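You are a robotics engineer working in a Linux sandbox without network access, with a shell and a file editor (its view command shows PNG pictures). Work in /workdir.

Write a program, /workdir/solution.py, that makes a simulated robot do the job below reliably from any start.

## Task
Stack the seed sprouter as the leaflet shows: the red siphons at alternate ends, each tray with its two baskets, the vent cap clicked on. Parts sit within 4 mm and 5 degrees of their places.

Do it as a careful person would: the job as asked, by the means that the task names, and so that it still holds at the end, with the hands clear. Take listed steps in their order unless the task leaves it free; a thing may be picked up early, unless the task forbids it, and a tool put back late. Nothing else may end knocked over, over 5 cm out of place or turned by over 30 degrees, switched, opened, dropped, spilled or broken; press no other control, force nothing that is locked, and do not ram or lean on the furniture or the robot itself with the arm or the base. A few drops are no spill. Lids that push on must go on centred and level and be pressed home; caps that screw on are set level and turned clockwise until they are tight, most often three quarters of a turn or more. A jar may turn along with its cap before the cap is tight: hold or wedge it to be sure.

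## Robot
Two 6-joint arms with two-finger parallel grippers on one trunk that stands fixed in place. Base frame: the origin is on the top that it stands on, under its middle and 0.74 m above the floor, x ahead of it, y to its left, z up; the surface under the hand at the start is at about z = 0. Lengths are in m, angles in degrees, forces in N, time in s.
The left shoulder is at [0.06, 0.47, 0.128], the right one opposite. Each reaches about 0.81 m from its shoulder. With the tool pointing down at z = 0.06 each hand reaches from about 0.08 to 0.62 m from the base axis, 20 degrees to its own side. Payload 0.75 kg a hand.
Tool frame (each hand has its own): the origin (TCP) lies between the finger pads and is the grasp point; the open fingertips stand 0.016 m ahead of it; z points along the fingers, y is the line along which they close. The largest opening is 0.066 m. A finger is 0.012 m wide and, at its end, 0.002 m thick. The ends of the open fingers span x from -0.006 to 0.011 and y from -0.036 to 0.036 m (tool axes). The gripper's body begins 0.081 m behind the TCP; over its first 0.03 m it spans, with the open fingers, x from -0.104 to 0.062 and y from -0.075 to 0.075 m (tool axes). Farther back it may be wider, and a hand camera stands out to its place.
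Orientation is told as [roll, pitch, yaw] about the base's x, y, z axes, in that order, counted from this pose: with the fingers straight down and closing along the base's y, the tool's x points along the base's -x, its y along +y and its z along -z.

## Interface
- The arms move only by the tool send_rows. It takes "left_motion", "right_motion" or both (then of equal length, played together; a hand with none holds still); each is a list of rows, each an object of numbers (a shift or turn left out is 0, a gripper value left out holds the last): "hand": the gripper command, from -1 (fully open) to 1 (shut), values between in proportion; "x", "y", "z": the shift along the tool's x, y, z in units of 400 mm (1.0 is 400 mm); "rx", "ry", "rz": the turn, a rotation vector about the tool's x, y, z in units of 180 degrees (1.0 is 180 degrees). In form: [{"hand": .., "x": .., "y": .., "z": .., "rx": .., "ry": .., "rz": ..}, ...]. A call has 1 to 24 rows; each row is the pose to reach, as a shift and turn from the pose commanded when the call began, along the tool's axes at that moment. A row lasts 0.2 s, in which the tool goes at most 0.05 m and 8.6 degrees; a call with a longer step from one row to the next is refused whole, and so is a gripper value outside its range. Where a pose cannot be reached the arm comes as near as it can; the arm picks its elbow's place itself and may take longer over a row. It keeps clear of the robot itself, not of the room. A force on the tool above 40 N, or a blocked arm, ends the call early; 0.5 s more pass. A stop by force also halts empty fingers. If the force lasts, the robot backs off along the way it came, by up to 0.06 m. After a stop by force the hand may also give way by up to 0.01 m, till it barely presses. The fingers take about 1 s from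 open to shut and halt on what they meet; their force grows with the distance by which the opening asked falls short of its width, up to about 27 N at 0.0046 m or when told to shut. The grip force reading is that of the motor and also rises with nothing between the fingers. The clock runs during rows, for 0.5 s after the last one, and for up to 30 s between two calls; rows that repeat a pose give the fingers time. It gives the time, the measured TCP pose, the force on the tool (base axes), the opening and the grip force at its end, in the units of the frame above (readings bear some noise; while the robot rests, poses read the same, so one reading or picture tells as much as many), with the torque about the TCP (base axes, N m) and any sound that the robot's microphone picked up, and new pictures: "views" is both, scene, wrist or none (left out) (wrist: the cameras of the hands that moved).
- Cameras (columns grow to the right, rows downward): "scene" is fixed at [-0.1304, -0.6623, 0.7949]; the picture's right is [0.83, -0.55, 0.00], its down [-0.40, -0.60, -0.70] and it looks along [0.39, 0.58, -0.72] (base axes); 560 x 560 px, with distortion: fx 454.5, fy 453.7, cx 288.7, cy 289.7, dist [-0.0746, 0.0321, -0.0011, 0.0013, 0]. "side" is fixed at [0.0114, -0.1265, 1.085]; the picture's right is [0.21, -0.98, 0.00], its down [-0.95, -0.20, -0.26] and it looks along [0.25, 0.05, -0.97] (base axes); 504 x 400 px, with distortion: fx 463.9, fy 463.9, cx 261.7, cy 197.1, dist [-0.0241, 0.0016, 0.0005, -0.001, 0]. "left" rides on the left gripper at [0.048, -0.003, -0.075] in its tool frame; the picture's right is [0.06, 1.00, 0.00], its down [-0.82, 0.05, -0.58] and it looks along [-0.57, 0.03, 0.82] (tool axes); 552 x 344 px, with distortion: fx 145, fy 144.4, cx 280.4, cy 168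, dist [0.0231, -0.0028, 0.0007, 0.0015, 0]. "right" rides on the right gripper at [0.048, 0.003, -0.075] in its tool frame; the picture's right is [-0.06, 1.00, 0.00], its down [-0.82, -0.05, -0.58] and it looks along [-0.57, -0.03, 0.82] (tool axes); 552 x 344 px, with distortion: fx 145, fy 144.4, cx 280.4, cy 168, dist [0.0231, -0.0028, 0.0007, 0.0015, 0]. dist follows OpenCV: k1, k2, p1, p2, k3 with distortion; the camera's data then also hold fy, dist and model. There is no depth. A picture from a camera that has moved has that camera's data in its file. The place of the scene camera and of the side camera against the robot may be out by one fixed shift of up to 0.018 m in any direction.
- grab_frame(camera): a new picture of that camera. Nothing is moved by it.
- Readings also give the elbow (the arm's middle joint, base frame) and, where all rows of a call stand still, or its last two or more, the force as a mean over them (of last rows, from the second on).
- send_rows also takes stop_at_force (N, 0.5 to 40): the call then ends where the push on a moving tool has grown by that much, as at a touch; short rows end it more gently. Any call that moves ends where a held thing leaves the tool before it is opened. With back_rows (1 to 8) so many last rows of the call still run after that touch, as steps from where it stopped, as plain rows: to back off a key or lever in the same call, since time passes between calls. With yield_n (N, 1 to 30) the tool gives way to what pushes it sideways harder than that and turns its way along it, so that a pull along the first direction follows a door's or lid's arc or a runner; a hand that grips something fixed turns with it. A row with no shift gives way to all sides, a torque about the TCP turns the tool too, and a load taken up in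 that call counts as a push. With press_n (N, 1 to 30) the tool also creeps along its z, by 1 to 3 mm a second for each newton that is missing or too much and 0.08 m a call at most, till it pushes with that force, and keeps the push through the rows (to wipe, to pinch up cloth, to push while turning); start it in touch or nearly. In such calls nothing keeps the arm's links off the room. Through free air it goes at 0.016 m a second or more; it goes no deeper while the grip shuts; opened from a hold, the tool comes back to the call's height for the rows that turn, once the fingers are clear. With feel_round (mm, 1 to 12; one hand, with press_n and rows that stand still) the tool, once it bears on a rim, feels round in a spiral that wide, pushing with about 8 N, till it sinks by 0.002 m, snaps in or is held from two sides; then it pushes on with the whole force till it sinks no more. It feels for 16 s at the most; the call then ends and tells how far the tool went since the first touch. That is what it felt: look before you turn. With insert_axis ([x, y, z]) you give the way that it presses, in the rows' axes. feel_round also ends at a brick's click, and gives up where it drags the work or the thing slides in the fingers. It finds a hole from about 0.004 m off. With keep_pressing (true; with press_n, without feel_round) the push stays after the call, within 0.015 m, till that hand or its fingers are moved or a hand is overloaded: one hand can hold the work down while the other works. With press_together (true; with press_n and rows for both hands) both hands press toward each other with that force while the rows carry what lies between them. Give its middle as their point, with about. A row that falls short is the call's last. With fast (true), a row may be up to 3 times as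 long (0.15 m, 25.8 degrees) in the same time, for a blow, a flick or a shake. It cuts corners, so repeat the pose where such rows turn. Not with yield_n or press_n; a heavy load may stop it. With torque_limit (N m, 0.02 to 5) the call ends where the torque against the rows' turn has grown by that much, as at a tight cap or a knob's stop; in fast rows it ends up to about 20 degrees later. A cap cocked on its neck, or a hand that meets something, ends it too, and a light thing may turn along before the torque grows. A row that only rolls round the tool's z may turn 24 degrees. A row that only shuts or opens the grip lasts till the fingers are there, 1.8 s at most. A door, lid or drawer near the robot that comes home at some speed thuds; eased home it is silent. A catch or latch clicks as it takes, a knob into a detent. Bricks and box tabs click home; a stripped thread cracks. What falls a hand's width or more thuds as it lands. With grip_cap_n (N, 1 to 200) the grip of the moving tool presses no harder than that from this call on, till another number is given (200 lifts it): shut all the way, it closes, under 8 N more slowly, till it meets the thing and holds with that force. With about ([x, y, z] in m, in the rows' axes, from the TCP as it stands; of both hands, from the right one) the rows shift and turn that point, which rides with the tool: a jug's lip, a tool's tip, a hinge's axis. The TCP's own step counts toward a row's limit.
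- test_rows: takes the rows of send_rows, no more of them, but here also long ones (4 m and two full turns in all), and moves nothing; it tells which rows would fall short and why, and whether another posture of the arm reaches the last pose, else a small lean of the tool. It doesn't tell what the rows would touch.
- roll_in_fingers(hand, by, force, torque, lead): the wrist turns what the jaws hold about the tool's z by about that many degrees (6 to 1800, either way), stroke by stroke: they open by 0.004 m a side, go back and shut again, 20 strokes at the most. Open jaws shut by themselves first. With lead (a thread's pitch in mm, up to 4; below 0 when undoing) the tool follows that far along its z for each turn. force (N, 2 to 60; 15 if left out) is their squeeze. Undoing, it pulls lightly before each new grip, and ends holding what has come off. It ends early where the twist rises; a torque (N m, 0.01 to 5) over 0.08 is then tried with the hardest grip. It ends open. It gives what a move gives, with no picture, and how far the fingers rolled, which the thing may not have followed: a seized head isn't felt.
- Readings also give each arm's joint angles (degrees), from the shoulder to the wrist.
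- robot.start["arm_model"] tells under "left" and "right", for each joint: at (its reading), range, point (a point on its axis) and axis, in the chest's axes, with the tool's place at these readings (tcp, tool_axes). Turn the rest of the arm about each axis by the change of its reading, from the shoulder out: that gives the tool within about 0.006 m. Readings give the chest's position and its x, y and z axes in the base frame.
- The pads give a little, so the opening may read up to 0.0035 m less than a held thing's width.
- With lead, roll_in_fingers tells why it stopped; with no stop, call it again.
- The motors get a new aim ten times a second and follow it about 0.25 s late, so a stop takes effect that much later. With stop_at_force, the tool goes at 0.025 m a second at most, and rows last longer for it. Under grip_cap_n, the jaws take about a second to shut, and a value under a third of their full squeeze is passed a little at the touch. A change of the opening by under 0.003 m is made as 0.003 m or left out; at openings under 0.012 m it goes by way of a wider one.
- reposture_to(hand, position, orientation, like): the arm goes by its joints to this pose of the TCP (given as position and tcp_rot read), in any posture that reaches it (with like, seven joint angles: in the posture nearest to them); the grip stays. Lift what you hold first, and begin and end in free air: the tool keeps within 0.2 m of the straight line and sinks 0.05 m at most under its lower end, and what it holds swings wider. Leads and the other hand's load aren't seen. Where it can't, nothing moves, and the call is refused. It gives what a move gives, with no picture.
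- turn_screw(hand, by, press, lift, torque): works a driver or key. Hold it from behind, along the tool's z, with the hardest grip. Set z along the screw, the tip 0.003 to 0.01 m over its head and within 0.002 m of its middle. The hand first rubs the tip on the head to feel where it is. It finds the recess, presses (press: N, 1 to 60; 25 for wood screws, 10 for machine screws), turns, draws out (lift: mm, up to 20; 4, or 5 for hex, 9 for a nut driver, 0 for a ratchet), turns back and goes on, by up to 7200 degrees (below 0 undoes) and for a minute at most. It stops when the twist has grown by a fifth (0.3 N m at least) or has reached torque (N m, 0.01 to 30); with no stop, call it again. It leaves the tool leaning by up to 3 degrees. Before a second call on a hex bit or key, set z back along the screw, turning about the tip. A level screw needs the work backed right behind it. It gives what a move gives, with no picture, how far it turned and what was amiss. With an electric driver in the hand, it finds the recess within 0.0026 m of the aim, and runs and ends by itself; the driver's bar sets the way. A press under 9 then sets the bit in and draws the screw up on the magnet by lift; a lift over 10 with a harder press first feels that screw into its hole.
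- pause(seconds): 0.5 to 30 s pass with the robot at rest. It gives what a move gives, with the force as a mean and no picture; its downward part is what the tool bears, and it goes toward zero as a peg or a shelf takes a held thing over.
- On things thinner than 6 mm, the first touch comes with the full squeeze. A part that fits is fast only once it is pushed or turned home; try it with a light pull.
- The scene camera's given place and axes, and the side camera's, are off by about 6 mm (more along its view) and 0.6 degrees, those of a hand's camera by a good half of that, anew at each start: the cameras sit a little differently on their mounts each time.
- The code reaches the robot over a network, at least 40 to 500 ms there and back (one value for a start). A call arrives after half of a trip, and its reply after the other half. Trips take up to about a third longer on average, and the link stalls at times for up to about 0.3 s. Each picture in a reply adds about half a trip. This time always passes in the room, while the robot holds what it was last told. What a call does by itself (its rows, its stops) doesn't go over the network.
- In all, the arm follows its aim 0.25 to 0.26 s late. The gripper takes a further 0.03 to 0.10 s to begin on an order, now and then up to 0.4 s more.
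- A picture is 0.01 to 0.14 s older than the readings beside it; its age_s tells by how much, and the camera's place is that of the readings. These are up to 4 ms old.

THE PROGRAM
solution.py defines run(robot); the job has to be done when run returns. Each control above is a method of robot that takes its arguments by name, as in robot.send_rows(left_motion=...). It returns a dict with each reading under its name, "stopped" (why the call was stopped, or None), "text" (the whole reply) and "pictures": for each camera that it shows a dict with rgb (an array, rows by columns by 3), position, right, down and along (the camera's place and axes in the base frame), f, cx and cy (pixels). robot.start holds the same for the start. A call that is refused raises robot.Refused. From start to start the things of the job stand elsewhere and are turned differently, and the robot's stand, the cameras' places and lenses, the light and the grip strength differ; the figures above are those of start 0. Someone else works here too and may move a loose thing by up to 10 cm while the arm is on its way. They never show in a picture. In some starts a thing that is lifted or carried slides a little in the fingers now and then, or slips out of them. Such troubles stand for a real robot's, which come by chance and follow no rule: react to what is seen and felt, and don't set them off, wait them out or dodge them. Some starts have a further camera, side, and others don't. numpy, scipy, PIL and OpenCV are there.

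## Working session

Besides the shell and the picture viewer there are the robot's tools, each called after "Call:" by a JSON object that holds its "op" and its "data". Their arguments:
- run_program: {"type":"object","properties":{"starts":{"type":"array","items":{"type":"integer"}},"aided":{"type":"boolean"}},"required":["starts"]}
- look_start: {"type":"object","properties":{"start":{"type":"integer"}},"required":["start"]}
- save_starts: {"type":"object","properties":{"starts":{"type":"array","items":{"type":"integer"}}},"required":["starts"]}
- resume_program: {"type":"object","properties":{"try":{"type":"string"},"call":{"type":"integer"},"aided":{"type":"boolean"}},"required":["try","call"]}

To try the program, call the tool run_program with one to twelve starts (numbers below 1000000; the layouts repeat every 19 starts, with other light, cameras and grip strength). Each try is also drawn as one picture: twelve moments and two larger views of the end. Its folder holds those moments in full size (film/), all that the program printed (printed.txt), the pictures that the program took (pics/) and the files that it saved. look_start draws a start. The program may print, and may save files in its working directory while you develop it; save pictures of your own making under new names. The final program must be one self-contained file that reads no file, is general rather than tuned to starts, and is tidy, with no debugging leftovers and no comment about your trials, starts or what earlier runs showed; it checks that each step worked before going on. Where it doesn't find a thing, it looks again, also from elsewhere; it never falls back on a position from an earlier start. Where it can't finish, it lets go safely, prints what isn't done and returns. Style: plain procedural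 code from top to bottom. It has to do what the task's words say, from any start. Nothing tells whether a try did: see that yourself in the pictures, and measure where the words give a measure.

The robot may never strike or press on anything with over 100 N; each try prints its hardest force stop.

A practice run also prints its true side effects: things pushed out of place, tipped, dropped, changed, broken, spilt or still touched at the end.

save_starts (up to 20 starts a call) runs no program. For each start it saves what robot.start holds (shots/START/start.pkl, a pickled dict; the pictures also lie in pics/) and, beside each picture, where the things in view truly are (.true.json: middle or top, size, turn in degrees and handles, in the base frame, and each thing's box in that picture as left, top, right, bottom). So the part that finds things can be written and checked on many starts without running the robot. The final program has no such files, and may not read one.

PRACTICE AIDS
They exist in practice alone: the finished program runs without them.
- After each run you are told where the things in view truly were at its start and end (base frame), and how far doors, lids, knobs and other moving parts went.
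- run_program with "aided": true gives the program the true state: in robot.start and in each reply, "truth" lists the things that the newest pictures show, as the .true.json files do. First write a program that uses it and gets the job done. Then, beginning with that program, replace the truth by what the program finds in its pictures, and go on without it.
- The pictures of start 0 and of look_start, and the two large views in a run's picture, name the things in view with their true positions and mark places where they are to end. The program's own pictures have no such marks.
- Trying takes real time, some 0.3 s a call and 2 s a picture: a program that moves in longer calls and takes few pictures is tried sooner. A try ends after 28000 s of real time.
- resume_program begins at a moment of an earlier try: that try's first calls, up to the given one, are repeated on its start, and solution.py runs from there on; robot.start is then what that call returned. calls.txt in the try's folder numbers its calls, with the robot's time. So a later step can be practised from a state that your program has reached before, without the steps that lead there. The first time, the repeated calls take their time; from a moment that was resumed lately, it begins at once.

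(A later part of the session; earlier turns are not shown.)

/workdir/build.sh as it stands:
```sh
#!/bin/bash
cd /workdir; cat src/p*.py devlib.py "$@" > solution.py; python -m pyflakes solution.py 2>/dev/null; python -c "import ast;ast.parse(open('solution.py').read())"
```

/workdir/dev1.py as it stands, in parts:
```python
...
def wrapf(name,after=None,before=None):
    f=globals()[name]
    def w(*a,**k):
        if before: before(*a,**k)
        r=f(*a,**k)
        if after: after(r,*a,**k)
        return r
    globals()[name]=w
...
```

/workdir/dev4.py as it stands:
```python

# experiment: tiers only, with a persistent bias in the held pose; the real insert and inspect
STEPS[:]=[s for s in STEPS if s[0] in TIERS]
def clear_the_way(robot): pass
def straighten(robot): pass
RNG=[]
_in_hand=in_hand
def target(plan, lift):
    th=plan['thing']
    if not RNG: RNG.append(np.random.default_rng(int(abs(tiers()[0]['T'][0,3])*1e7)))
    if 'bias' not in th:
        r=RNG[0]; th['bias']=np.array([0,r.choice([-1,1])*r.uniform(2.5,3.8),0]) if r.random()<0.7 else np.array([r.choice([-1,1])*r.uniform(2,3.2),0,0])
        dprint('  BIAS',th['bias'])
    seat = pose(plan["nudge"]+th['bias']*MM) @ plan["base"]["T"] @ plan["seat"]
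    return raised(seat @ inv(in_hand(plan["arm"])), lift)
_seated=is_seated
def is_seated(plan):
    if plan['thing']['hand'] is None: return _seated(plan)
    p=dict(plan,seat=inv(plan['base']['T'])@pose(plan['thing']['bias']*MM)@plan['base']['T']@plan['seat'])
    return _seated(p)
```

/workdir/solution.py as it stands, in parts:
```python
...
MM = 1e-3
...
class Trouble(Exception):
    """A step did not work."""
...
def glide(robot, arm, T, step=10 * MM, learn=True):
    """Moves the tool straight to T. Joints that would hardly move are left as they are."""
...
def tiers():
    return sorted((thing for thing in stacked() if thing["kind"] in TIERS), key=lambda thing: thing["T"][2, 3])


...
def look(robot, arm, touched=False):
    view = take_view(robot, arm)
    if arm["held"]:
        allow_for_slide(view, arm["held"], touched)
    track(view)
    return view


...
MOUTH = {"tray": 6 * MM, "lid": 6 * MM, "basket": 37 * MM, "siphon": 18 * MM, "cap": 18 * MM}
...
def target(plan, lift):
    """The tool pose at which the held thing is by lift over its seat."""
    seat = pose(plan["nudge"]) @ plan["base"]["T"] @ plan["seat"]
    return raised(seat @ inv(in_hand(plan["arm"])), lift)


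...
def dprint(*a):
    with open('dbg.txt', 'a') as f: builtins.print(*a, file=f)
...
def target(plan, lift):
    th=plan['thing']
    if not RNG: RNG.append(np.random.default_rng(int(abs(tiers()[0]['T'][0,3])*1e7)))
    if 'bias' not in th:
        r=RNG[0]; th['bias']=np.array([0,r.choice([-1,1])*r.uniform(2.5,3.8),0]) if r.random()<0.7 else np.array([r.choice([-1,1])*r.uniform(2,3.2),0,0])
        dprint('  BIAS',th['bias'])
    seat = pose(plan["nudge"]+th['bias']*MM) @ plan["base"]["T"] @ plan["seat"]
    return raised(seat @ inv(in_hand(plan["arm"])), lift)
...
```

```bash
cd /workdir && cat devlib.py dev1.py; ./build.sh dev1.py dev4.py; cp solution.py tmp/sol023.py
```

```text
# ======== development only ========
import builtins, pickle, time
LOG = []
def dprint(*a):
    with open('dbg.txt', 'a') as f: builtins.print(*a, file=f)
np.set_printoptions(precision=2, suppress=True, linewidth=220)
class Rec:
    def __init__(s, robot):
        s._r = robot; s.start = robot.start; s.Refused = robot.Refused; s.n = 0; s.t = 0; s.truth = {}; s.last = robot.start
        LOG.append(('start', {}, robot.start))
    def __getattr__(s, name):
        def call(**kw):
            r = getattr(s._r, name)(**kw); s.n += 1; s.t = r.get('t', s.t); s.last = r
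            LOG.append((name, kw, r))
            if r.get('stopped') or r.get('heard') or 'out of reach' in r['text']: dprint('   !! call', s.n, name, [l for l in r['text'].split('\n') if not l.startswith(('left_','right_','chest','t:','left j','right j'))])
            return r
        return call
def save_log():
    pickle.dump(LOG, open('log.pkl', 'wb'))

import traceback
ROB=[None]
NAMES={'sprouter dish':'dish','sprouter tray':'tray','sprouter lid':'lid','green seed basket':'green basket','orange seed basket':'orange basket','purple seed basket':'purple basket','siphon cap':'siphon','vent cap':'vent cap','sprouter leaflet':'leaflet'}
def f6(t): return '[%5.1f %5.1f %5.1f |%5.1f %5.1f %5.1f]'%tuple(np.r_[t[:3]*1e3,t[3:]/DEG])
def wrapf(name,after=None,before=None):
    f=globals()[name]
    def w(*a,**k):
        if before: before(*a,**k)
        r=f(*a,**k)
        if after: after(r,*a,**k)
        return r
    globals()[name]=w
def print(*a):
    dprint('PRINT',ROB[0].n,*a); builtins.print(*a)
CUR={}; REC=[]
def rel():
    return 'rel'+f6(twist(misfit(CUR['place']))) if 'place' in CUR else ''
def sup(t): return '-' if not t or not t.get('fit') else '%.2f/%.2f'%(t['fit']['support'],t['fit']['share'])
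def trt(th):
    T=world_pose(th); c=[t for t in ROB[0].last.get('truth',[]) if NAMES.get(t['name'])==th['sort']]
    return min(c,key=lambda t:norm(np.array(t['centre'])-apply(T,th['body']['middle']))) if c else None
def tr(th):
    t=trt(th)
    return 'TRUE %s yaw %s tilt %s z %s'%(t['centre'][:2],t['yaw'],t['tilt'],t['foot_top_z']) if t else ''
def overlay(view,sc=2):
    im=cv2.resize(view['lens']['rgb'][...,::-1],None,fx=sc,fy=sc,interpolation=cv2.INTER_CUBIC)
    for t in THINGS:
        if not t['shape'] or t['hand'] not in (None,view['arm']): continue
        T=predict(view,t)[0]
        if T[2,3]<0.02 or norm(T[:3,3])>0.45: continue
        uv=visible_outline(view,t,T,neighbours(view,t))[0]
        for u in uv:
            x,y=np.round((u+0.5)*sc-0.5).astype(int); im[y,x]=(255,0,0) if t['hand'] else (0,255,255) if t['channel']!='pale' else (0,0,255)
        if len(uv) and t.get('fit'): cv2.putText(im,'%.2f'%t['fit']['support'],tuple((uv.mean(0)*sc).astype(int).tolist()),0,0.4,(255,0,255))
    cv2.putText(im,str(ROB[0].n),(5,15),0,0.5,(0,255,0))
    return im[:280*sc]
def b_look(robot,arm,**k): CUR['held0']=arm['held']['T'].copy() if arm['held'] else None; CUR['slid']=False
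def a_look(r,robot,arm,**k):
    cv2.imwrite('ov_%03d.jpg'%robot.n,overlay(r),[cv2.IMWRITE_JPEG_QUALITY,92])
    th=CUR.get('thing')
    if CUR.get('straight'):
        tt={round(t['foot_top_z'][0]*1e3):np.array(t['centre'][:2]) for t in ROB[0].last.get('truth',[]) if t['name'] in ('sprouter dish','sprouter tray','sprouter lid')}
        dprint('   side',robot.n,arm['name'],'sup',[sup(t) for t in tiers()],'est',[((t['T'][:2,3]-tiers()[0]['T'][:2,3])*1e3).round(1).tolist() for t in tiers()[1:]],'true',[((tt[k]-tt[0])*1e3).round().tolist() for k in sorted(tt) if k] if 0 in tt else '',tt.get(0,np.zeros(1))*1e3); return
    if th is None: dprint('   look',robot.n); return
    base=CUR['place']['base'] if 'place' in CUR else None
    dprint('   look',robot.n,'thing',sup(th),'base',sup(base),rel(),('SLID' if CUR['slid'] else 'd')+f6(twist(inv(CUR['held0'])@arm['held']['T'])) if arm['held'] else '',tr(th))
    REC.append(dict(n=robot.n,sort=th['sort'],held=bool(arm['held']),sup=th['fit'] and th['fit']['support'],bsup=base and base.get('fit') and base['fit']['support'],rel=twist(misfit(CUR['place'])) if base else None,true=trt(th),btrue=trt(base) if base and base is not TABLE else None,slid=CUR['slid'],T=world_pose(th),B=base and base['T'],seat=base and CUR['place']['seat']))
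wrapf('look',a_look,b_look)
def a_slide(r,view,held,*a): CUR['slid']=np.trace(FILTER['cov'][held['at'],held['at']][:3,:3])>(3.2*MM)**2
wrapf('allow_for_slide',a_slide)
def b_pick(robot,plan):
    CUR.clear(); CUR.update(thing=plan['thing'],plan=plan); dprint('PICK',plan['thing']['sort'],plan['thing']['T'][:3,3].round(3).tolist(),plan['arm']['name'],plan['key'][1],round(plan['key'][2]/DEG),'cost %.1f'%plan['cost'],'call',robot.n,'t',robot.t)
wrapf('pick',None,b_pick)
def b_place(robot,plan): CUR['place']=plan; dprint('  PLACE on',plan['base']['kind'],'call',robot.n)
wrapf('place',lambda r,robot,plan:dprint('  DONE',plan['thing']['sort'],plan['thing']['placed']),b_place)
wrapf('lower',None,lambda robot,plan,m:dprint('  LOWER nudge',plan['nudge']*1e3))
def b_settle(robot,arm,T,*a): CUR['n']=robot.n; CUR['m']=miss(arm,arm['q'],T)
wrapf('settle',lambda r,robot,arm,T,*a:robot.n>CUR['n'] and dprint('   settle',robot.n-CUR['n'],f6(CUR['m']),'->',f6(miss(arm,arm['q'],T))),b_settle)
wrapf('dip',lambda r,robot,arm,T,*a,**k:dprint('   dip',robot.n,rel(),'lag %.1f'%(-miss(arm,arm['q'],T)[2]*1e3),'F',robot.last.get(arm['name']+'_force')))
wrapf('glide',lambda r,robot,arm,T,*a,**k:k.get('learn') is False and dprint('   step',robot.n,rel(),'lag %.1f'%(-miss(arm,arm['q'],T)[2]*1e3),'F',robot.last.get(arm['name']+'_force')))
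wrapf('press_home',lambda r,robot,arm:dprint('   pressed',robot.n,arm['snapped'],rel(),[(x[2].get(arm['name']+'_force'),x[2].get('heard')) for x in LOG[CUR['n']:]]),lambda robot,arm:CUR.update(n=robot.n))
wrapf('set_grip',lambda r,robot,arm,w:w==0 and dprint('   grip %.1f'%(arm['width']*1e3)))
wrapf('survey',lambda r,robot:dprint('SURVEY',[(t['sort'] or t['kind'],t['seen'],t['missed']) for t in THINGS]))
wrapf('discover',lambda r,view,sort,*a:r and ROB[0].n>42 and dprint('   FOUND',sort,[t['T'][:3,3].round(3).tolist() for t in r]))
wrapf('detour',lambda r,*a:dprint('   detour',r and len(r)))
wrapf('lean_of_stack',lambda r,robot:dprint('LEAN',r*1e3,'call',robot.n),lambda robot:(CUR.clear(),CUR.update(straight=1)))
wrapf('look_from_front',lambda r,robot,arm,t:CUR.get('straight') or dprint('   front',arm['name'],r))
wrapf('nudge_lid',None,lambda robot,s:dprint('NUDGE',s*1e3,'call',robot.n))
_run=run
def run(robot):
    robot=ROB[0]=Rec(robot)
    try: _run(robot)
    except Exception: dprint('CRASH',traceback.format_exc())
    dprint('END t',robot.t,'calls',robot.n,'cpu',time.process_time())
    save_log(); pickle.dump(REC,open('rec.pkl','wb'))
```

Call:
{"op": "run_program", "data": {"starts": [61,58,71,72], "aided": true}}

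```text
start 61: the program ran to its end; ended at 431 s after 258 calls; force stops 0; side effects: none; picture: runs/023_start61/film.png
truly, at the start (base frame, m): sprouter dish middle [0.264, -0.009, 0.026], turned -85.0 degrees; sprouter tray middle [0.142, 0.226, 0.023], turned -96.0 degrees; siphon cap middle [0.158, 0.082, 0.015], turned -68.0 degrees; green seed basket middle [0.442, 0.319, 0.015], turned -96.0 degrees; green seed basket middle [0.578, 0.128, 0.015], turned -135.0 degrees; sprouter tray middle [0.045, -0.219, 0.023], turned 12.0 degrees; siphon cap middle [0.169, 0.027, 0.015], turned 105.0 degrees; orange seed basket middle [0.378, 0.041, 0.015], turned 174.0 degrees; orange seed basket middle [0.407, -0.063, 0.015], turned -176.0 degrees; sprouter tray middle [0.297, 0.238, 0.023], turned -76.0 degrees; siphon cap middle [0.099, -0.001, 0.015], turned -11.0 degrees; purple seed basket middle [0.373, -0.179, 0.015], turned 7.0 degrees; purple seed basket middle [0.42, -0.293, 0.015], turned -10.0 degrees; sprouter lid middle [0.288, -0.378, 0.014], turned 118.0 degrees; vent cap middle [0.123, -0.088, 0.011], turned -56.0 degrees; sprouter leaflet middle [0.583, -0.263, 0.133], turned -93.0 degrees
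truly, at the end (base frame, m): sprouter dish middle [0.264, -0.009, 0.026], turned -85.0 degrees; sprouter tray middle [0.265, -0.007, 0.152], turned -86.0 degrees; siphon cap middle [0.158, 0.082, 0.015], turned -68.0 degrees; green seed basket middle [0.442, 0.319, 0.015], turned -96.0 degrees; green seed basket middle [0.578, 0.128, 0.015], turned -135.0 degrees; sprouter tray middle [0.265, -0.007, 0.111], turned 94.0 degrees; siphon cap middle [0.169, 0.027, 0.015], turned 105.0 degrees; orange seed basket middle [0.378, 0.041, 0.015], turned 174.0 degrees; orange seed basket middle [0.407, -0.063, 0.015], turned -176.0 degrees; sprouter tray middle [0.264, -0.008, 0.07], turned -86.0 degrees; siphon cap middle [0.099, -0.001, 0.015], turned -11.0 degrees; purple seed basket middle [0.373, -0.179, 0.015], turned 7.0 degrees; purple seed basket middle [0.42, -0.293, 0.015], turned -10.0 degrees; sprouter lid middle [0.265, -0.006, 0.184], turned -86.0 degrees; vent cap middle [0.123, -0.088, 0.011], turned -56.0 degrees; sprouter leaflet middle [0.583, -0.263, 0.133], turned -93.0 degrees
The sprouter is stacked.

start 58: the program ran to its end; ended at 348 s after 223 calls; force stops 0; side effects: none; picture: runs/023_start58/film.png
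truly, at the start (base frame, m): sprouter dish middle [0.287, 0.059, 0.026], turned -86.0 degrees; sprouter tray middle [0.061, 0.228, 0.023], turned 1.0 degrees; siphon cap middle [0.077, 0.055, 0.015], turned -165.0 degrees; green seed basket middle [0.441, 0.353, 0.015], turned 114.0 degrees; green seed basket middle [0.399, 0.193, 0.015], turned -174.0 degrees; sprouter tray middle [0.069, -0.216, 0.023], turned 59.0 degrees; siphon cap middle [0.169, 0.138, 0.015], turned -90.0 degrees; orange seed basket middle [0.532, 0.079, 0.015], turned 38.0 degrees; orange seed basket middle [0.419, -0.008, 0.015], turned 29.0 degrees; sprouter tray middle [0.249, 0.285, 0.023], turned -90.0 degrees; siphon cap middle [0.084, -0.014, 0.015], turned 115.0 degrees; purple seed basket middle [0.444, -0.145, 0.015], turned -33.0 degrees; purple seed basket middle [0.45, -0.283, 0.015], turned -17.0 degrees; sprouter lid middle [0.321, -0.166, 0.014], turned 86.0 degrees; vent cap middle [0.206, -0.101, 0.011], turned 1.0 degrees; sprouter leaflet middle [0.604, -0.24, 0.133], turned -90.0 degrees
truly, at the end (base frame, m): sprouter dish middle [0.287, 0.058, 0.026], turned -86.0 degrees; sprouter tray middle [0.288, 0.058, 0.07], turned -86.0 degrees; siphon cap middle [0.077, 0.055, 0.015], turned -165.0 degrees; green seed basket middle [0.441, 0.353, 0.015], turned 114.0 degrees; green seed basket middle [0.399, 0.193, 0.015], turned -174.0 degrees; sprouter tray middle [0.288, 0.058, 0.111], turned 94.0 degrees; siphon cap middle [0.169, 0.138, 0.015], turned -90.0 degrees; orange seed basket middle [0.532, 0.079, 0.015], turned 38.0 degrees; orange seed basket middle [0.419, -0.008, 0.015], turned 29.0 degrees; sprouter tray middle [0.287, 0.059, 0.152], turned -86.0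 degrees; siphon cap middle [0.084, -0.014, 0.015], turned 115.0 degrees; purple seed basket middle [0.444, -0.145, 0.015], turned -33.0 degrees; purple seed basket middle [0.45, -0.283, 0.015], turned -17.0 degrees; sprouter lid middle [0.287, 0.06, 0.184], turned 94.0 degrees; vent cap middle [0.206, -0.101, 0.011], turned 1.0 degrees
The sprouter is stacked.

start 71: the program ran to its end; ended at 471 s after 291 calls; force stops 0; side effects: none; picture: runs/023_start71/film.png
truly, at the start (base frame, m): sprouter dish middle [0.272, -0.082, 0.026], turned -93.0 degrees; sprouter tray middle [0.135, 0.122, 0.023], turned -17.0 degrees; siphon cap middle [0.135, -0.042, 0.015], turned 69.0 degrees; green seed basket middle [0.479, 0.226, 0.015], turned 151.0 degrees; green seed basket middle [0.42, 0.105, 0.015], turned -12.0 degrees; sprouter tray middle [0.203, -0.307, 0.023], turned -83.0 degrees; siphon cap middle [0.168, -0.084, 0.015], turned -173.0 degrees; orange seed basket middle [0.411, -0.005, 0.015], turned -103.0 degrees; orange seed basket middle [0.402, -0.131, 0.015], turned 4.0 degrees; sprouter tray middle [0.296, 0.148, 0.023], turned -88.0 degrees; siphon cap middle [0.161, -0.178, 0.015], turned 148.0 degrees; purple seed basket middle [0.42, -0.245, 0.015], turned -1.0 degrees; purple seed basket middle [0.327, -0.46, 0.015], turned -123.0 degrees; sprouter lid middle [0.327, -0.29, 0.014], turned -90.0 degrees; vent cap middle [0.073, -0.225, 0.011], turned 180.0 degrees; sprouter leaflet middle [0.58, -0.359, 0.133], turned -92.0 degrees
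truly, at the end (base frame, m): sprouter dish middle [0.272, -0.082, 0.026], turned -93.0 degrees; sprouter tray middle [0.271, -0.08, 0.152], turned -94.0 degrees; siphon cap middle [0.135, -0.042, 0.015], turned 69.0 degrees; green seed basket middle [0.479, 0.226, 0.015], turned 151.0 degrees; green seed basket middle [0.42, 0.105, 0.015], turned -12.0 degrees; sprouter tray middle [0.271, -0.08, 0.111], turned 87.0 degrees; siphon cap middle [0.168, -0.084, 0.015], turned -173.0 degrees; orange seed basket middle [0.411, -0.005, 0.015], turned -103.0 degrees; orange seed basket middle [0.402, -0.131, 0.015], turned 4.0 degrees; sprouter tray middle [0.272, -0.081, 0.07], turned -93.0 degrees; siphon cap middle [0.161, -0.178, 0.015], turned 148.0 degrees; purple seed basket middle [0.42, -0.245, 0.015], turned -1.0 degrees; purple seed basket middle [0.327, -0.46, 0.015], turned -123.0 degrees; sprouter lid middle [0.271, -0.079, 0.184], turned 87.0 degrees; vent cap middle [0.073, -0.225, 0.011], turned 180.0 degrees; sprouter leaflet middle [0.58, -0.359, 0.133], turned -92.0 degrees
the tray is not where it was; trying again
The sprouter is stacked.

start 72: the program ran to its end; ended at 426 s after 220 calls; force stops 0; side effects: none; picture: runs/023_start72/film.png
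truly, at the start (base frame, m): sprouter dish middle [0.311, -0.027, 0.026], turned -96.0 degrees; sprouter tray middle [0.255, 0.2, 0.023], turned -90.0 degrees; siphon cap middle [0.122, 0.098, 0.015], turned 173.0 degrees; green seed basket middle [0.483, 0.374, 0.015], turned -17.0 degrees; green seed basket middle [0.565, 0.186, 0.015], turned -71.0 degrees; sprouter tray middle [0.246, -0.255, 0.023], turned -75.0 degrees; siphon cap middle [0.169, 0.085, 0.015], turned 118.0 degrees; orange seed basket middle [0.457, 0.003, 0.015], turned -20.0 degrees; orange seed basket middle [0.463, -0.093, 0.015], turned -95.0 degrees; sprouter tray middle [0.407, 0.203, 0.023], turned -91.0 degrees; siphon cap middle [0.176, 0.007, 0.015], turned -142.0 degrees; purple seed basket middle [0.496, -0.19, 0.015], turned 6.0 degrees; purple seed basket middle [0.498, -0.343, 0.015], turned -1.0 degrees; sprouter lid middle [0.377, -0.24, 0.014], turned -90.0 degrees; vent cap middle [0.157, -0.078, 0.011], turned 177.0 degrees; sprouter leaflet middle [0.645, -0.292, 0.133], turned -91.0 degrees
truly, at the end (base frame, m): sprouter dish middle [0.311, -0.027, 0.026], turned -96.0 degrees; sprouter tray middle [0.312, -0.026, 0.152], turned -96.0 degrees; siphon cap middle [0.122, 0.098, 0.015], turned 173.0 degrees; green seed basket middle [0.483, 0.374, 0.015], turned -17.0 degrees; green seed basket middle [0.565, 0.186, 0.015], turned -71.0 degrees; sprouter tray middle [0.312, -0.027, 0.111], turned 84.0 degrees; siphon cap middle [0.169, 0.085, 0.015], turned 118.0 degrees; orange seed basket middle [0.457, 0.003, 0.015], turned -20.0 degrees; orange seed basket middle [0.463, -0.093, 0.015], turned -95.0 degrees; sprouter tray middle [0.312, -0.027, 0.07], turned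 -96.0 degrees; siphon cap middle [0.176, 0.007, 0.015], turned -142.0 degrees; purple seed basket middle [0.496, -0.19, 0.015], turned 6.0 degrees; purple seed basket middle [0.498, -0.343, 0.015], turned -1.0 degrees; sprouter lid middle [0.313, -0.026, 0.184], turned 84.0 degrees; vent cap middle [0.157, -0.078, 0.011], turned 177.0 degrees
The sprouter is stacked.
```

```bash
cd /workdir && for s in 61 58 71 72; do echo == $s; grep -E "PICK|BIAS|LOWER|DONE|PRINT|front|CRASH" runs/023_start$s/dbg.txt | cut -c1-150; done
```

```text
== 61
PICK tray [0.298, 0.239, -0.0] left 90 0 cost 0.0 call 40 t 53.7
  BIAS [2.59 0.   0.  ]
  LOWER nudge [0. 0. 0.]
  LOWER nudge [-1.15 -0.33  0.  ]
   front left True
  DONE tray True
PICK tray [0.045, -0.214, -0.0] right 90 0 cost 0.0 call 78 t 125.3
  BIAS [0.   2.98 0.  ]
  LOWER nudge [0. 0. 0.]
   front right True
  DONE tray False
PICK tray [0.264, 0.001, 0.089] right 90 0 cost 0.0 call 109 t 177.6
  LOWER nudge [-0.2 -2.   0. ]
   front right True
  DONE tray False
PICK tray [0.264, -0.003, 0.089] right 90 0 cost 0.0 call 134 t 218.5
  LOWER nudge [-0.33 -4.    0.  ]
   front right True
  DONE tray False
PICK tray [0.262, -0.005, 0.089] right 90 0 cost 0.0 call 163 t 264.5
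  LOWER nudge [ 0.21 -5.6   0.  ]
   front right True
  DONE tray True
PICK tray [0.145, 0.226, -0.0] left -90 0 cost 0.2 call 188 t 305.4
  BIAS [0.   3.24 0.  ]
  LOWER nudge [0. 0. 0.]
   front left True
  DONE tray True
PICK lid [0.284, -0.379, -0.0] right 120 -8 cost 0.4 call 223 t 365.9
  BIAS [ 0.   -2.72  0.  ]
  LOWER nudge [0. 0. 0.]
   front right True
  DONE lid True
PRINT 258 The sprouter is stacked.
== 58
PICK tray [0.069, 0.229, -0.0] left -90 0 cost 0.0 call 40 t 54.4
  BIAS [0.   3.01 0.  ]
  LOWER nudge [0. 0. 0.]
   front left True
  DONE tray False
PICK tray [0.293, 0.064, 0.049] left 90 0 cost 0.0 call 69 t 122.1
  LOWER nudge [ 0.29 -2.    0.  ]
   front left True
  DONE tray True
PICK tray [0.075, -0.213, -0.0] right 90 0 cost 1.8 call 95 t 152.0
  BIAS [ 0.   -3.17  0.  ]
  LOWER nudge [0. 0. 0.]
   front right True
  DONE tray True
PICK tray [0.256, 0.286, 0.0] left 90 0 cost 0.0 call 131 t 212.8
  BIAS [ 0.   -3.23  0.  ]
  LOWER nudge [0. 0. 0.]
   front left True
  DONE tray False
PICK tray [0.294, 0.053, 0.13] left 90 0 cost 0.0 call 162 t 256.7
  LOWER nudge [-0.24  1.98  0.  ]
   front left True
  DONE tray True
PICK lid [0.325, -0.165, 0.0] right 0 -24 cost 3.3 call 186 t 284.2
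  BIAS [-2.86  0.    0.  ]
  LOWER nudge [0. 0. 0.]
   front right True
  DONE lid True
PRINT 223 The sprouter is stacked.
== 71
PICK tray [0.308, 0.147, -0.0] left 90 8 cost 1.7 call 40 t 56.1
  BIAS [ 0.  -3.1  0. ]
  LOWER nudge [0. 0. 0.]
   front left True
  DONE tray False
PICK tray [0.284, -0.082, 0.048] right 90 0 cost 0.0 call 69 t 120.2
  LOWER nudge [-1.05  0.77  0.  ]
   front right True
  DONE tray True
PICK tray [0.211, -0.306, 0.0] right 90 0 cost 0.0 call 95 t 158.7
PRINT 100 the tray is not where it was; trying again
PICK tray [0.195, -0.279, -0.0] right -90 0 cost 0.0 call 103 t 171.0
  BIAS [ 0.   -3.71  0.  ]
  LOWER nudge [0. 0. 0.]
   front right True
  DONE tray False
PICK tray [0.283, -0.086, 0.089] right 90 0 cost 0.0 call 136 t 223.7
  LOWER nudge [-0.2  2.   0. ]
   front right True
  DONE tray True
PICK tray [0.145, 0.122, -0.0] right 90 16 cost 1.2 call 166 t 270.7
  BIAS [0.   3.04 0.  ]
  LOWER nudge [0. 0. 0.]
  LOWER nudge [1.08 0.52 0.  ]
   front right True
  DONE tray True
PICK lid [0.336, -0.29, 0.0] right 120 0 cost 0.1 call 203 t 317.9
  BIAS [0.   2.58 0.  ]
  LOWER nudge [0. 0. 0.]
   front right True
  DONE lid False
PICK lid [0.281, -0.074, 0.172] right 120 0 cost 0.1 call 234 t 372.8
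  LOWER nudge [ 0.88 -2.    0.  ]
   front right True
  DONE lid False
PICK lid [0.282, -0.076, 0.172] right 120 0 cost 0.1 call 261 t 418.1
  LOWER nudge [ 1.08 -3.89  0.  ]
   front right True
  DONE lid True
PRINT 291 The sprouter is stacked.
== 72
PICK tray [0.404, 0.199, -0.0] left -90 0 cost 0.0 call 40 t 64.1
  BIAS [ 0.   -2.73  0.  ]
  LOWER nudge [0. 0. 0.]
   front left True
  DONE tray True
PICK tray [0.24, -0.258, -0.0] right 90 0 cost 0.0 call 71 t 143.8
  BIAS [0.   2.61 0.  ]
  LOWER nudge [0. 0. 0.]
  LOWER nudge [-0.17 -1.19  0.  ]
   front right True
  DONE tray True
PICK tray [0.25, 0.197, -0.0] left -90 -8 cost 0.9 call 106 t 210.2
  BIAS [2.05 0.   0.  ]
  LOWER nudge [0. 0. 0.]
   front left True
  DONE tray True
PICK lid [0.369, -0.245, 0.0] right 120 -8 cost 0.5 call 140 t 276.0
  BIAS [2.95 0.   0.  ]
  LOWER nudge [0. 0. 0.]
   front right True
  DONE lid False
PICK lid [0.313, -0.033, 0.173] right 120 -8 cost 0.6 call 167 t 334.5
  LOWER nudge [-2.    0.68  0.  ]
   front right True
  DONE lid False
PICK lid [0.31, -0.029, 0.176] right 120 16 cost 1.0 call 194 t 385.7
  LOWER nudge [-4.   -0.45  0.  ]
   front right True
  DONE lid True
PRINT 220 The sprouter is stacked.
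```

```bash
cd /workdir && cat > dev5.py <<'EOF'

# experiment: the first insert of each kind fails after the first lowering, so that park is used
FORCED=set()
_insert=insert
def insert(robot, plan):
    k=plan['thing']['kind']
    if k not in FORCED and (k!='tray' or len(tiers())==2):
        FORCED.add(k)
        glide(robot, plan['arm'], target(plan, MOUTH[k] + 6 * MM))
        look(robot, plan['arm'])
        raise Trouble('forced '+k)
    _insert(robot, plan)
wrapf('park',lambda r,robot,plan:dprint('  PARKED',plan['thing']['T'][:3,3].round(3)),lambda robot,plan:dprint('  PARK',robot.n))
EOF
./build.sh dev1.py dev5.py; cp solution.py tmp/sol024.py
```

```text
(no output)
```

Call:
{"op": "run_program", "data": {"starts": [73,74,75], "aided": true}}

```text
start 73: the program ran to its end; ended at 1113 s after 663 calls; force stops 0; side effects: none; picture: runs/024_start73/film.png
truly, at the start (base frame, m): sprouter dish middle [0.31, 0.022, 0.026], turned -90.0 degrees; sprouter tray middle [0.135, 0.255, 0.023], turned -63.0 degrees; siphon cap middle [0.209, 0.116, 0.015], turned 42.0 degrees; green seed basket middle [0.466, 0.344, 0.015], turned -11.0 degrees; green seed basket middle [0.406, 0.183, 0.015], turned 0.0 degrees; sprouter tray middle [0.189, -0.241, 0.023], turned 106.0 degrees; siphon cap middle [0.219, 0.004, 0.015], turned -123.0 degrees; orange seed basket middle [0.511, 0.083, 0.015], turned 56.0 degrees; orange seed basket middle [0.431, -0.027, 0.015], turned 0.0 degrees; sprouter tray middle [0.289, 0.256, 0.023], turned -91.0 degrees; siphon cap middle [0.095, 0.111, 0.015], turned 82.0 degrees; purple seed basket middle [0.385, -0.136, 0.015], turned -90.0 degrees; purple seed basket middle [0.43, -0.241, 0.015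], turned 86.0 degrees; sprouter lid middle [0.375, -0.356, 0.014], turned -167.0 degrees; vent cap middle [0.165, -0.058, 0.011], turned -58.0 degrees; sprouter leaflet middle [0.599, -0.232, 0.133], turned -90.0 degrees
truly, at the end (base frame, m): sprouter dish middle [0.311, 0.022, 0.026], turned -90.0 degrees; sprouter tray middle [0.31, 0.022, 0.152], turned -90.0 degrees; siphon cap middle [0.311, -0.042, 0.071], turned -5.0 degrees; green seed basket middle [0.312, 0.079, 0.071], turned 90.0 degrees; green seed basket middle [0.31, 0.014, 0.071], turned 90.0 degrees; sprouter tray middle [0.311, 0.022, 0.111], turned 90.0 degrees; siphon cap middle [0.31, -0.041, 0.153], turned -66.0 degrees; orange seed basket middle [0.312, 0.03, 0.112], turned 90.0 degrees; orange seed basket middle [0.311, -0.034, 0.112], turned -90.0 degrees; sprouter tray middle [0.311, 0.022, 0.07], turned -90.0 degrees; siphon cap middle [0.311, 0.085, 0.112], turned -27.0 degrees; purple seed basket middle [0.311, 0.015, 0.153], turned 90.0 degrees; purple seed basket middle [0.311, 0.078, 0.153], turned 90.0 degrees; sprouter lid middle [0.31, 0.023, 0.184], turned 90.0 degrees; vent cap middle [0.31, 0.023, 0.191], turned -119.0 degrees; sprouter leaflet middle [0.599, -0.232, 0.133], turned -90.0 degrees
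forced basket; trying again
forced siphon; trying again
forced tray; trying again
forced lid; trying again
forced cap; trying again
The sprouter is stacked.

start 74: the program ran to its end; ended at 1607 s after 702 calls; force stops 0; side effects: none; picture: runs/024_start74/film.png
truly, at the start (base frame, m): sprouter dish middle [0.282, 0.023, 0.026], turned -85.0 degrees; sprouter tray middle [0.139, 0.251, 0.023], turned -31.0 degrees; siphon cap middle [0.118, 0.095, 0.015], turned -129.0 degrees; green seed basket middle [0.55, 0.312, 0.015], turned 59.0 degrees; green seed basket middle [0.533, 0.153, 0.015], turned -105.0 degrees; sprouter tray middle [0.13, -0.206, 0.023], turned -147.0 degrees; siphon cap middle [0.092, -0.084, 0.015], turned 131.0 degrees; orange seed basket middle [0.424, 0.117, 0.015], turned 10.0 degrees; orange seed basket middle [0.425, -0.012, 0.015], turned -23.0 degrees; sprouter tray middle [0.33, 0.291, 0.023], turned -88.0 degrees; siphon cap middle [0.162, 0.099, 0.015], turned -104.0 degrees; purple seed basket middle [0.451, -0.148, 0.015], turned 8.0 degrees; purple seed basket middle [0.415, -0.378, 0.015], turned 151.0 degrees; sprouter lid middle [0.306, -0.204, 0.014], turned -100.0 degrees; vent cap middle [0.098, -0.032, 0.011], turned 145.0 degrees; sprouter leaflet middle [0.604, -0.24, 0.133], turned -90.0 degrees
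truly, at the end (base frame, m): sprouter dish middle [0.282, 0.023, 0.026], turned -85.0 degrees; sprouter tray middle [0.281, 0.024, 0.152], turned -85.0 degrees; siphon cap middle [0.276, 0.087, 0.112], turned 104.0 degrees; green seed basket middle [0.285, 0.017, 0.071], turned -85.0 degrees; green seed basket middle [0.279, 0.08, 0.071], turned 95.0 degrees; sprouter tray middle [0.282, 0.024, 0.111], turned 95.0 degrees; siphon cap middle [0.288, -0.041, 0.071], turned -51.0 degrees; orange seed basket middle [0.282, 0.033, 0.112], turned 95.0 degrees; orange seed basket middle [0.286, -0.033, 0.112], turned 95.0 degrees; sprouter tray middle [0.282, 0.023, 0.07], turned -85.0 degrees; siphon cap middle [0.286, -0.04, 0.153], turned 163.0 degrees; purple seed basket middle [0.276, 0.081, 0.153], turned 95.0 degrees; purple seed basket middle [0.282, 0.015, 0.153], turned 95.0 degrees; sprouter lid middle [0.281, 0.024, 0.184], turned 95.0 degrees; vent cap middle [0.281, 0.024, 0.191], turned -136.0 degrees; sprouter leaflet middle [0.604, -0.24, 0.133], turned -90.0 degrees
forced basket; trying again
the siphon is not where it was; trying again
forced siphon; trying again
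forced tray; trying again
forced lid; trying again
forced cap; trying again
The sprouter is stacked.

start 75: the program ran to its end; ended at 1202 s after 701 calls; force stops 0; side effects: none; picture: runs/024_start75/film.png
truly, at the start (base frame, m): sprouter dish middle [0.324, -0.019, 0.026], turned -93.0 degrees; sprouter tray middle [0.124, 0.159, 0.023], turned 87.0 degrees; siphon cap middle [0.216, 0.017, 0.015], turned -110.0 degrees; green seed basket middle [0.565, 0.299, 0.015], turned -16.0 degrees; green seed basket middle [0.569, 0.168, 0.015], turned 124.0 degrees; sprouter tray middle [0.09, -0.191, 0.023], turned -164.0 degrees; siphon cap middle [0.212, 0.068, 0.015], turned 86.0 degrees; orange seed basket middle [0.493, 0.045, 0.015], turned 120.0 degrees; orange seed basket middle [0.468, -0.059, 0.015], turned -60.0 degrees; sprouter tray middle [0.354, 0.208, 0.023], turned -101.0 degrees; siphon cap middle [0.206, -0.031, 0.015], turned -71.0 degrees; purple seed basket middle [0.44, -0.188, 0.015], turned -2.0 degrees; purple seed basket middle [0.473, -0.357, 0.015], turned 2.0 degrees; sprouter lid middle [0.333, -0.263, 0.014], turned 102.0 degrees; vent cap middle [0.126, -0.056, 0.011], turned 112.0 degrees; sprouter leaflet middle [0.641, -0.349, 0.133], turned -86.0 degrees
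truly, at the end (base frame, m): sprouter dish middle [0.324, -0.019, 0.026], turned -93.0 degrees; sprouter tray middle [0.325, -0.02, 0.152], turned -93.0 degrees; siphon cap middle [0.322, -0.083, 0.153], turned -24.0 degrees; green seed basket middle [0.329, 0.037, 0.071], turned 87.0 degrees; green seed basket middle [0.325, -0.028, 0.071], turned 87.0 degrees; sprouter tray middle [0.326, -0.019, 0.111], turned 87.0 degrees; siphon cap middle [0.329, 0.044, 0.112], turned -172.0 degrees; orange seed basket middle [0.323, -0.077, 0.112], turned 87.0 degrees; orange seed basket middle [0.326, -0.011, 0.112], turned -93.0 degrees; sprouter tray middle [0.325, -0.019, 0.07], turned -93.0 degrees; siphon cap middle [0.322, -0.083, 0.071], turned 15.0 degrees; purple seed basket middle [0.33, 0.038, 0.153], turned -93.0 degrees; purple seed basket middle [0.326, -0.027, 0.153], turned 87.0 degrees; sprouter lid middle [0.324, -0.019, 0.184], turned -93.0 degrees; vent cap middle [0.324, -0.019, 0.191], turned -37.0 degrees; sprouter leaflet middle [0.641, -0.349, 0.133], turned -86.0 degrees
forced basket; trying again
forced siphon; trying again
forced tray; trying again
forced lid; trying again
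forced cap; trying again
The sprouter is stacked.
```

```bash
cd /workdir && ./build.sh dev1.py; cp solution.py tmp/sol025.py; cp -r src tmp/src025
```

```text
(no output)
```

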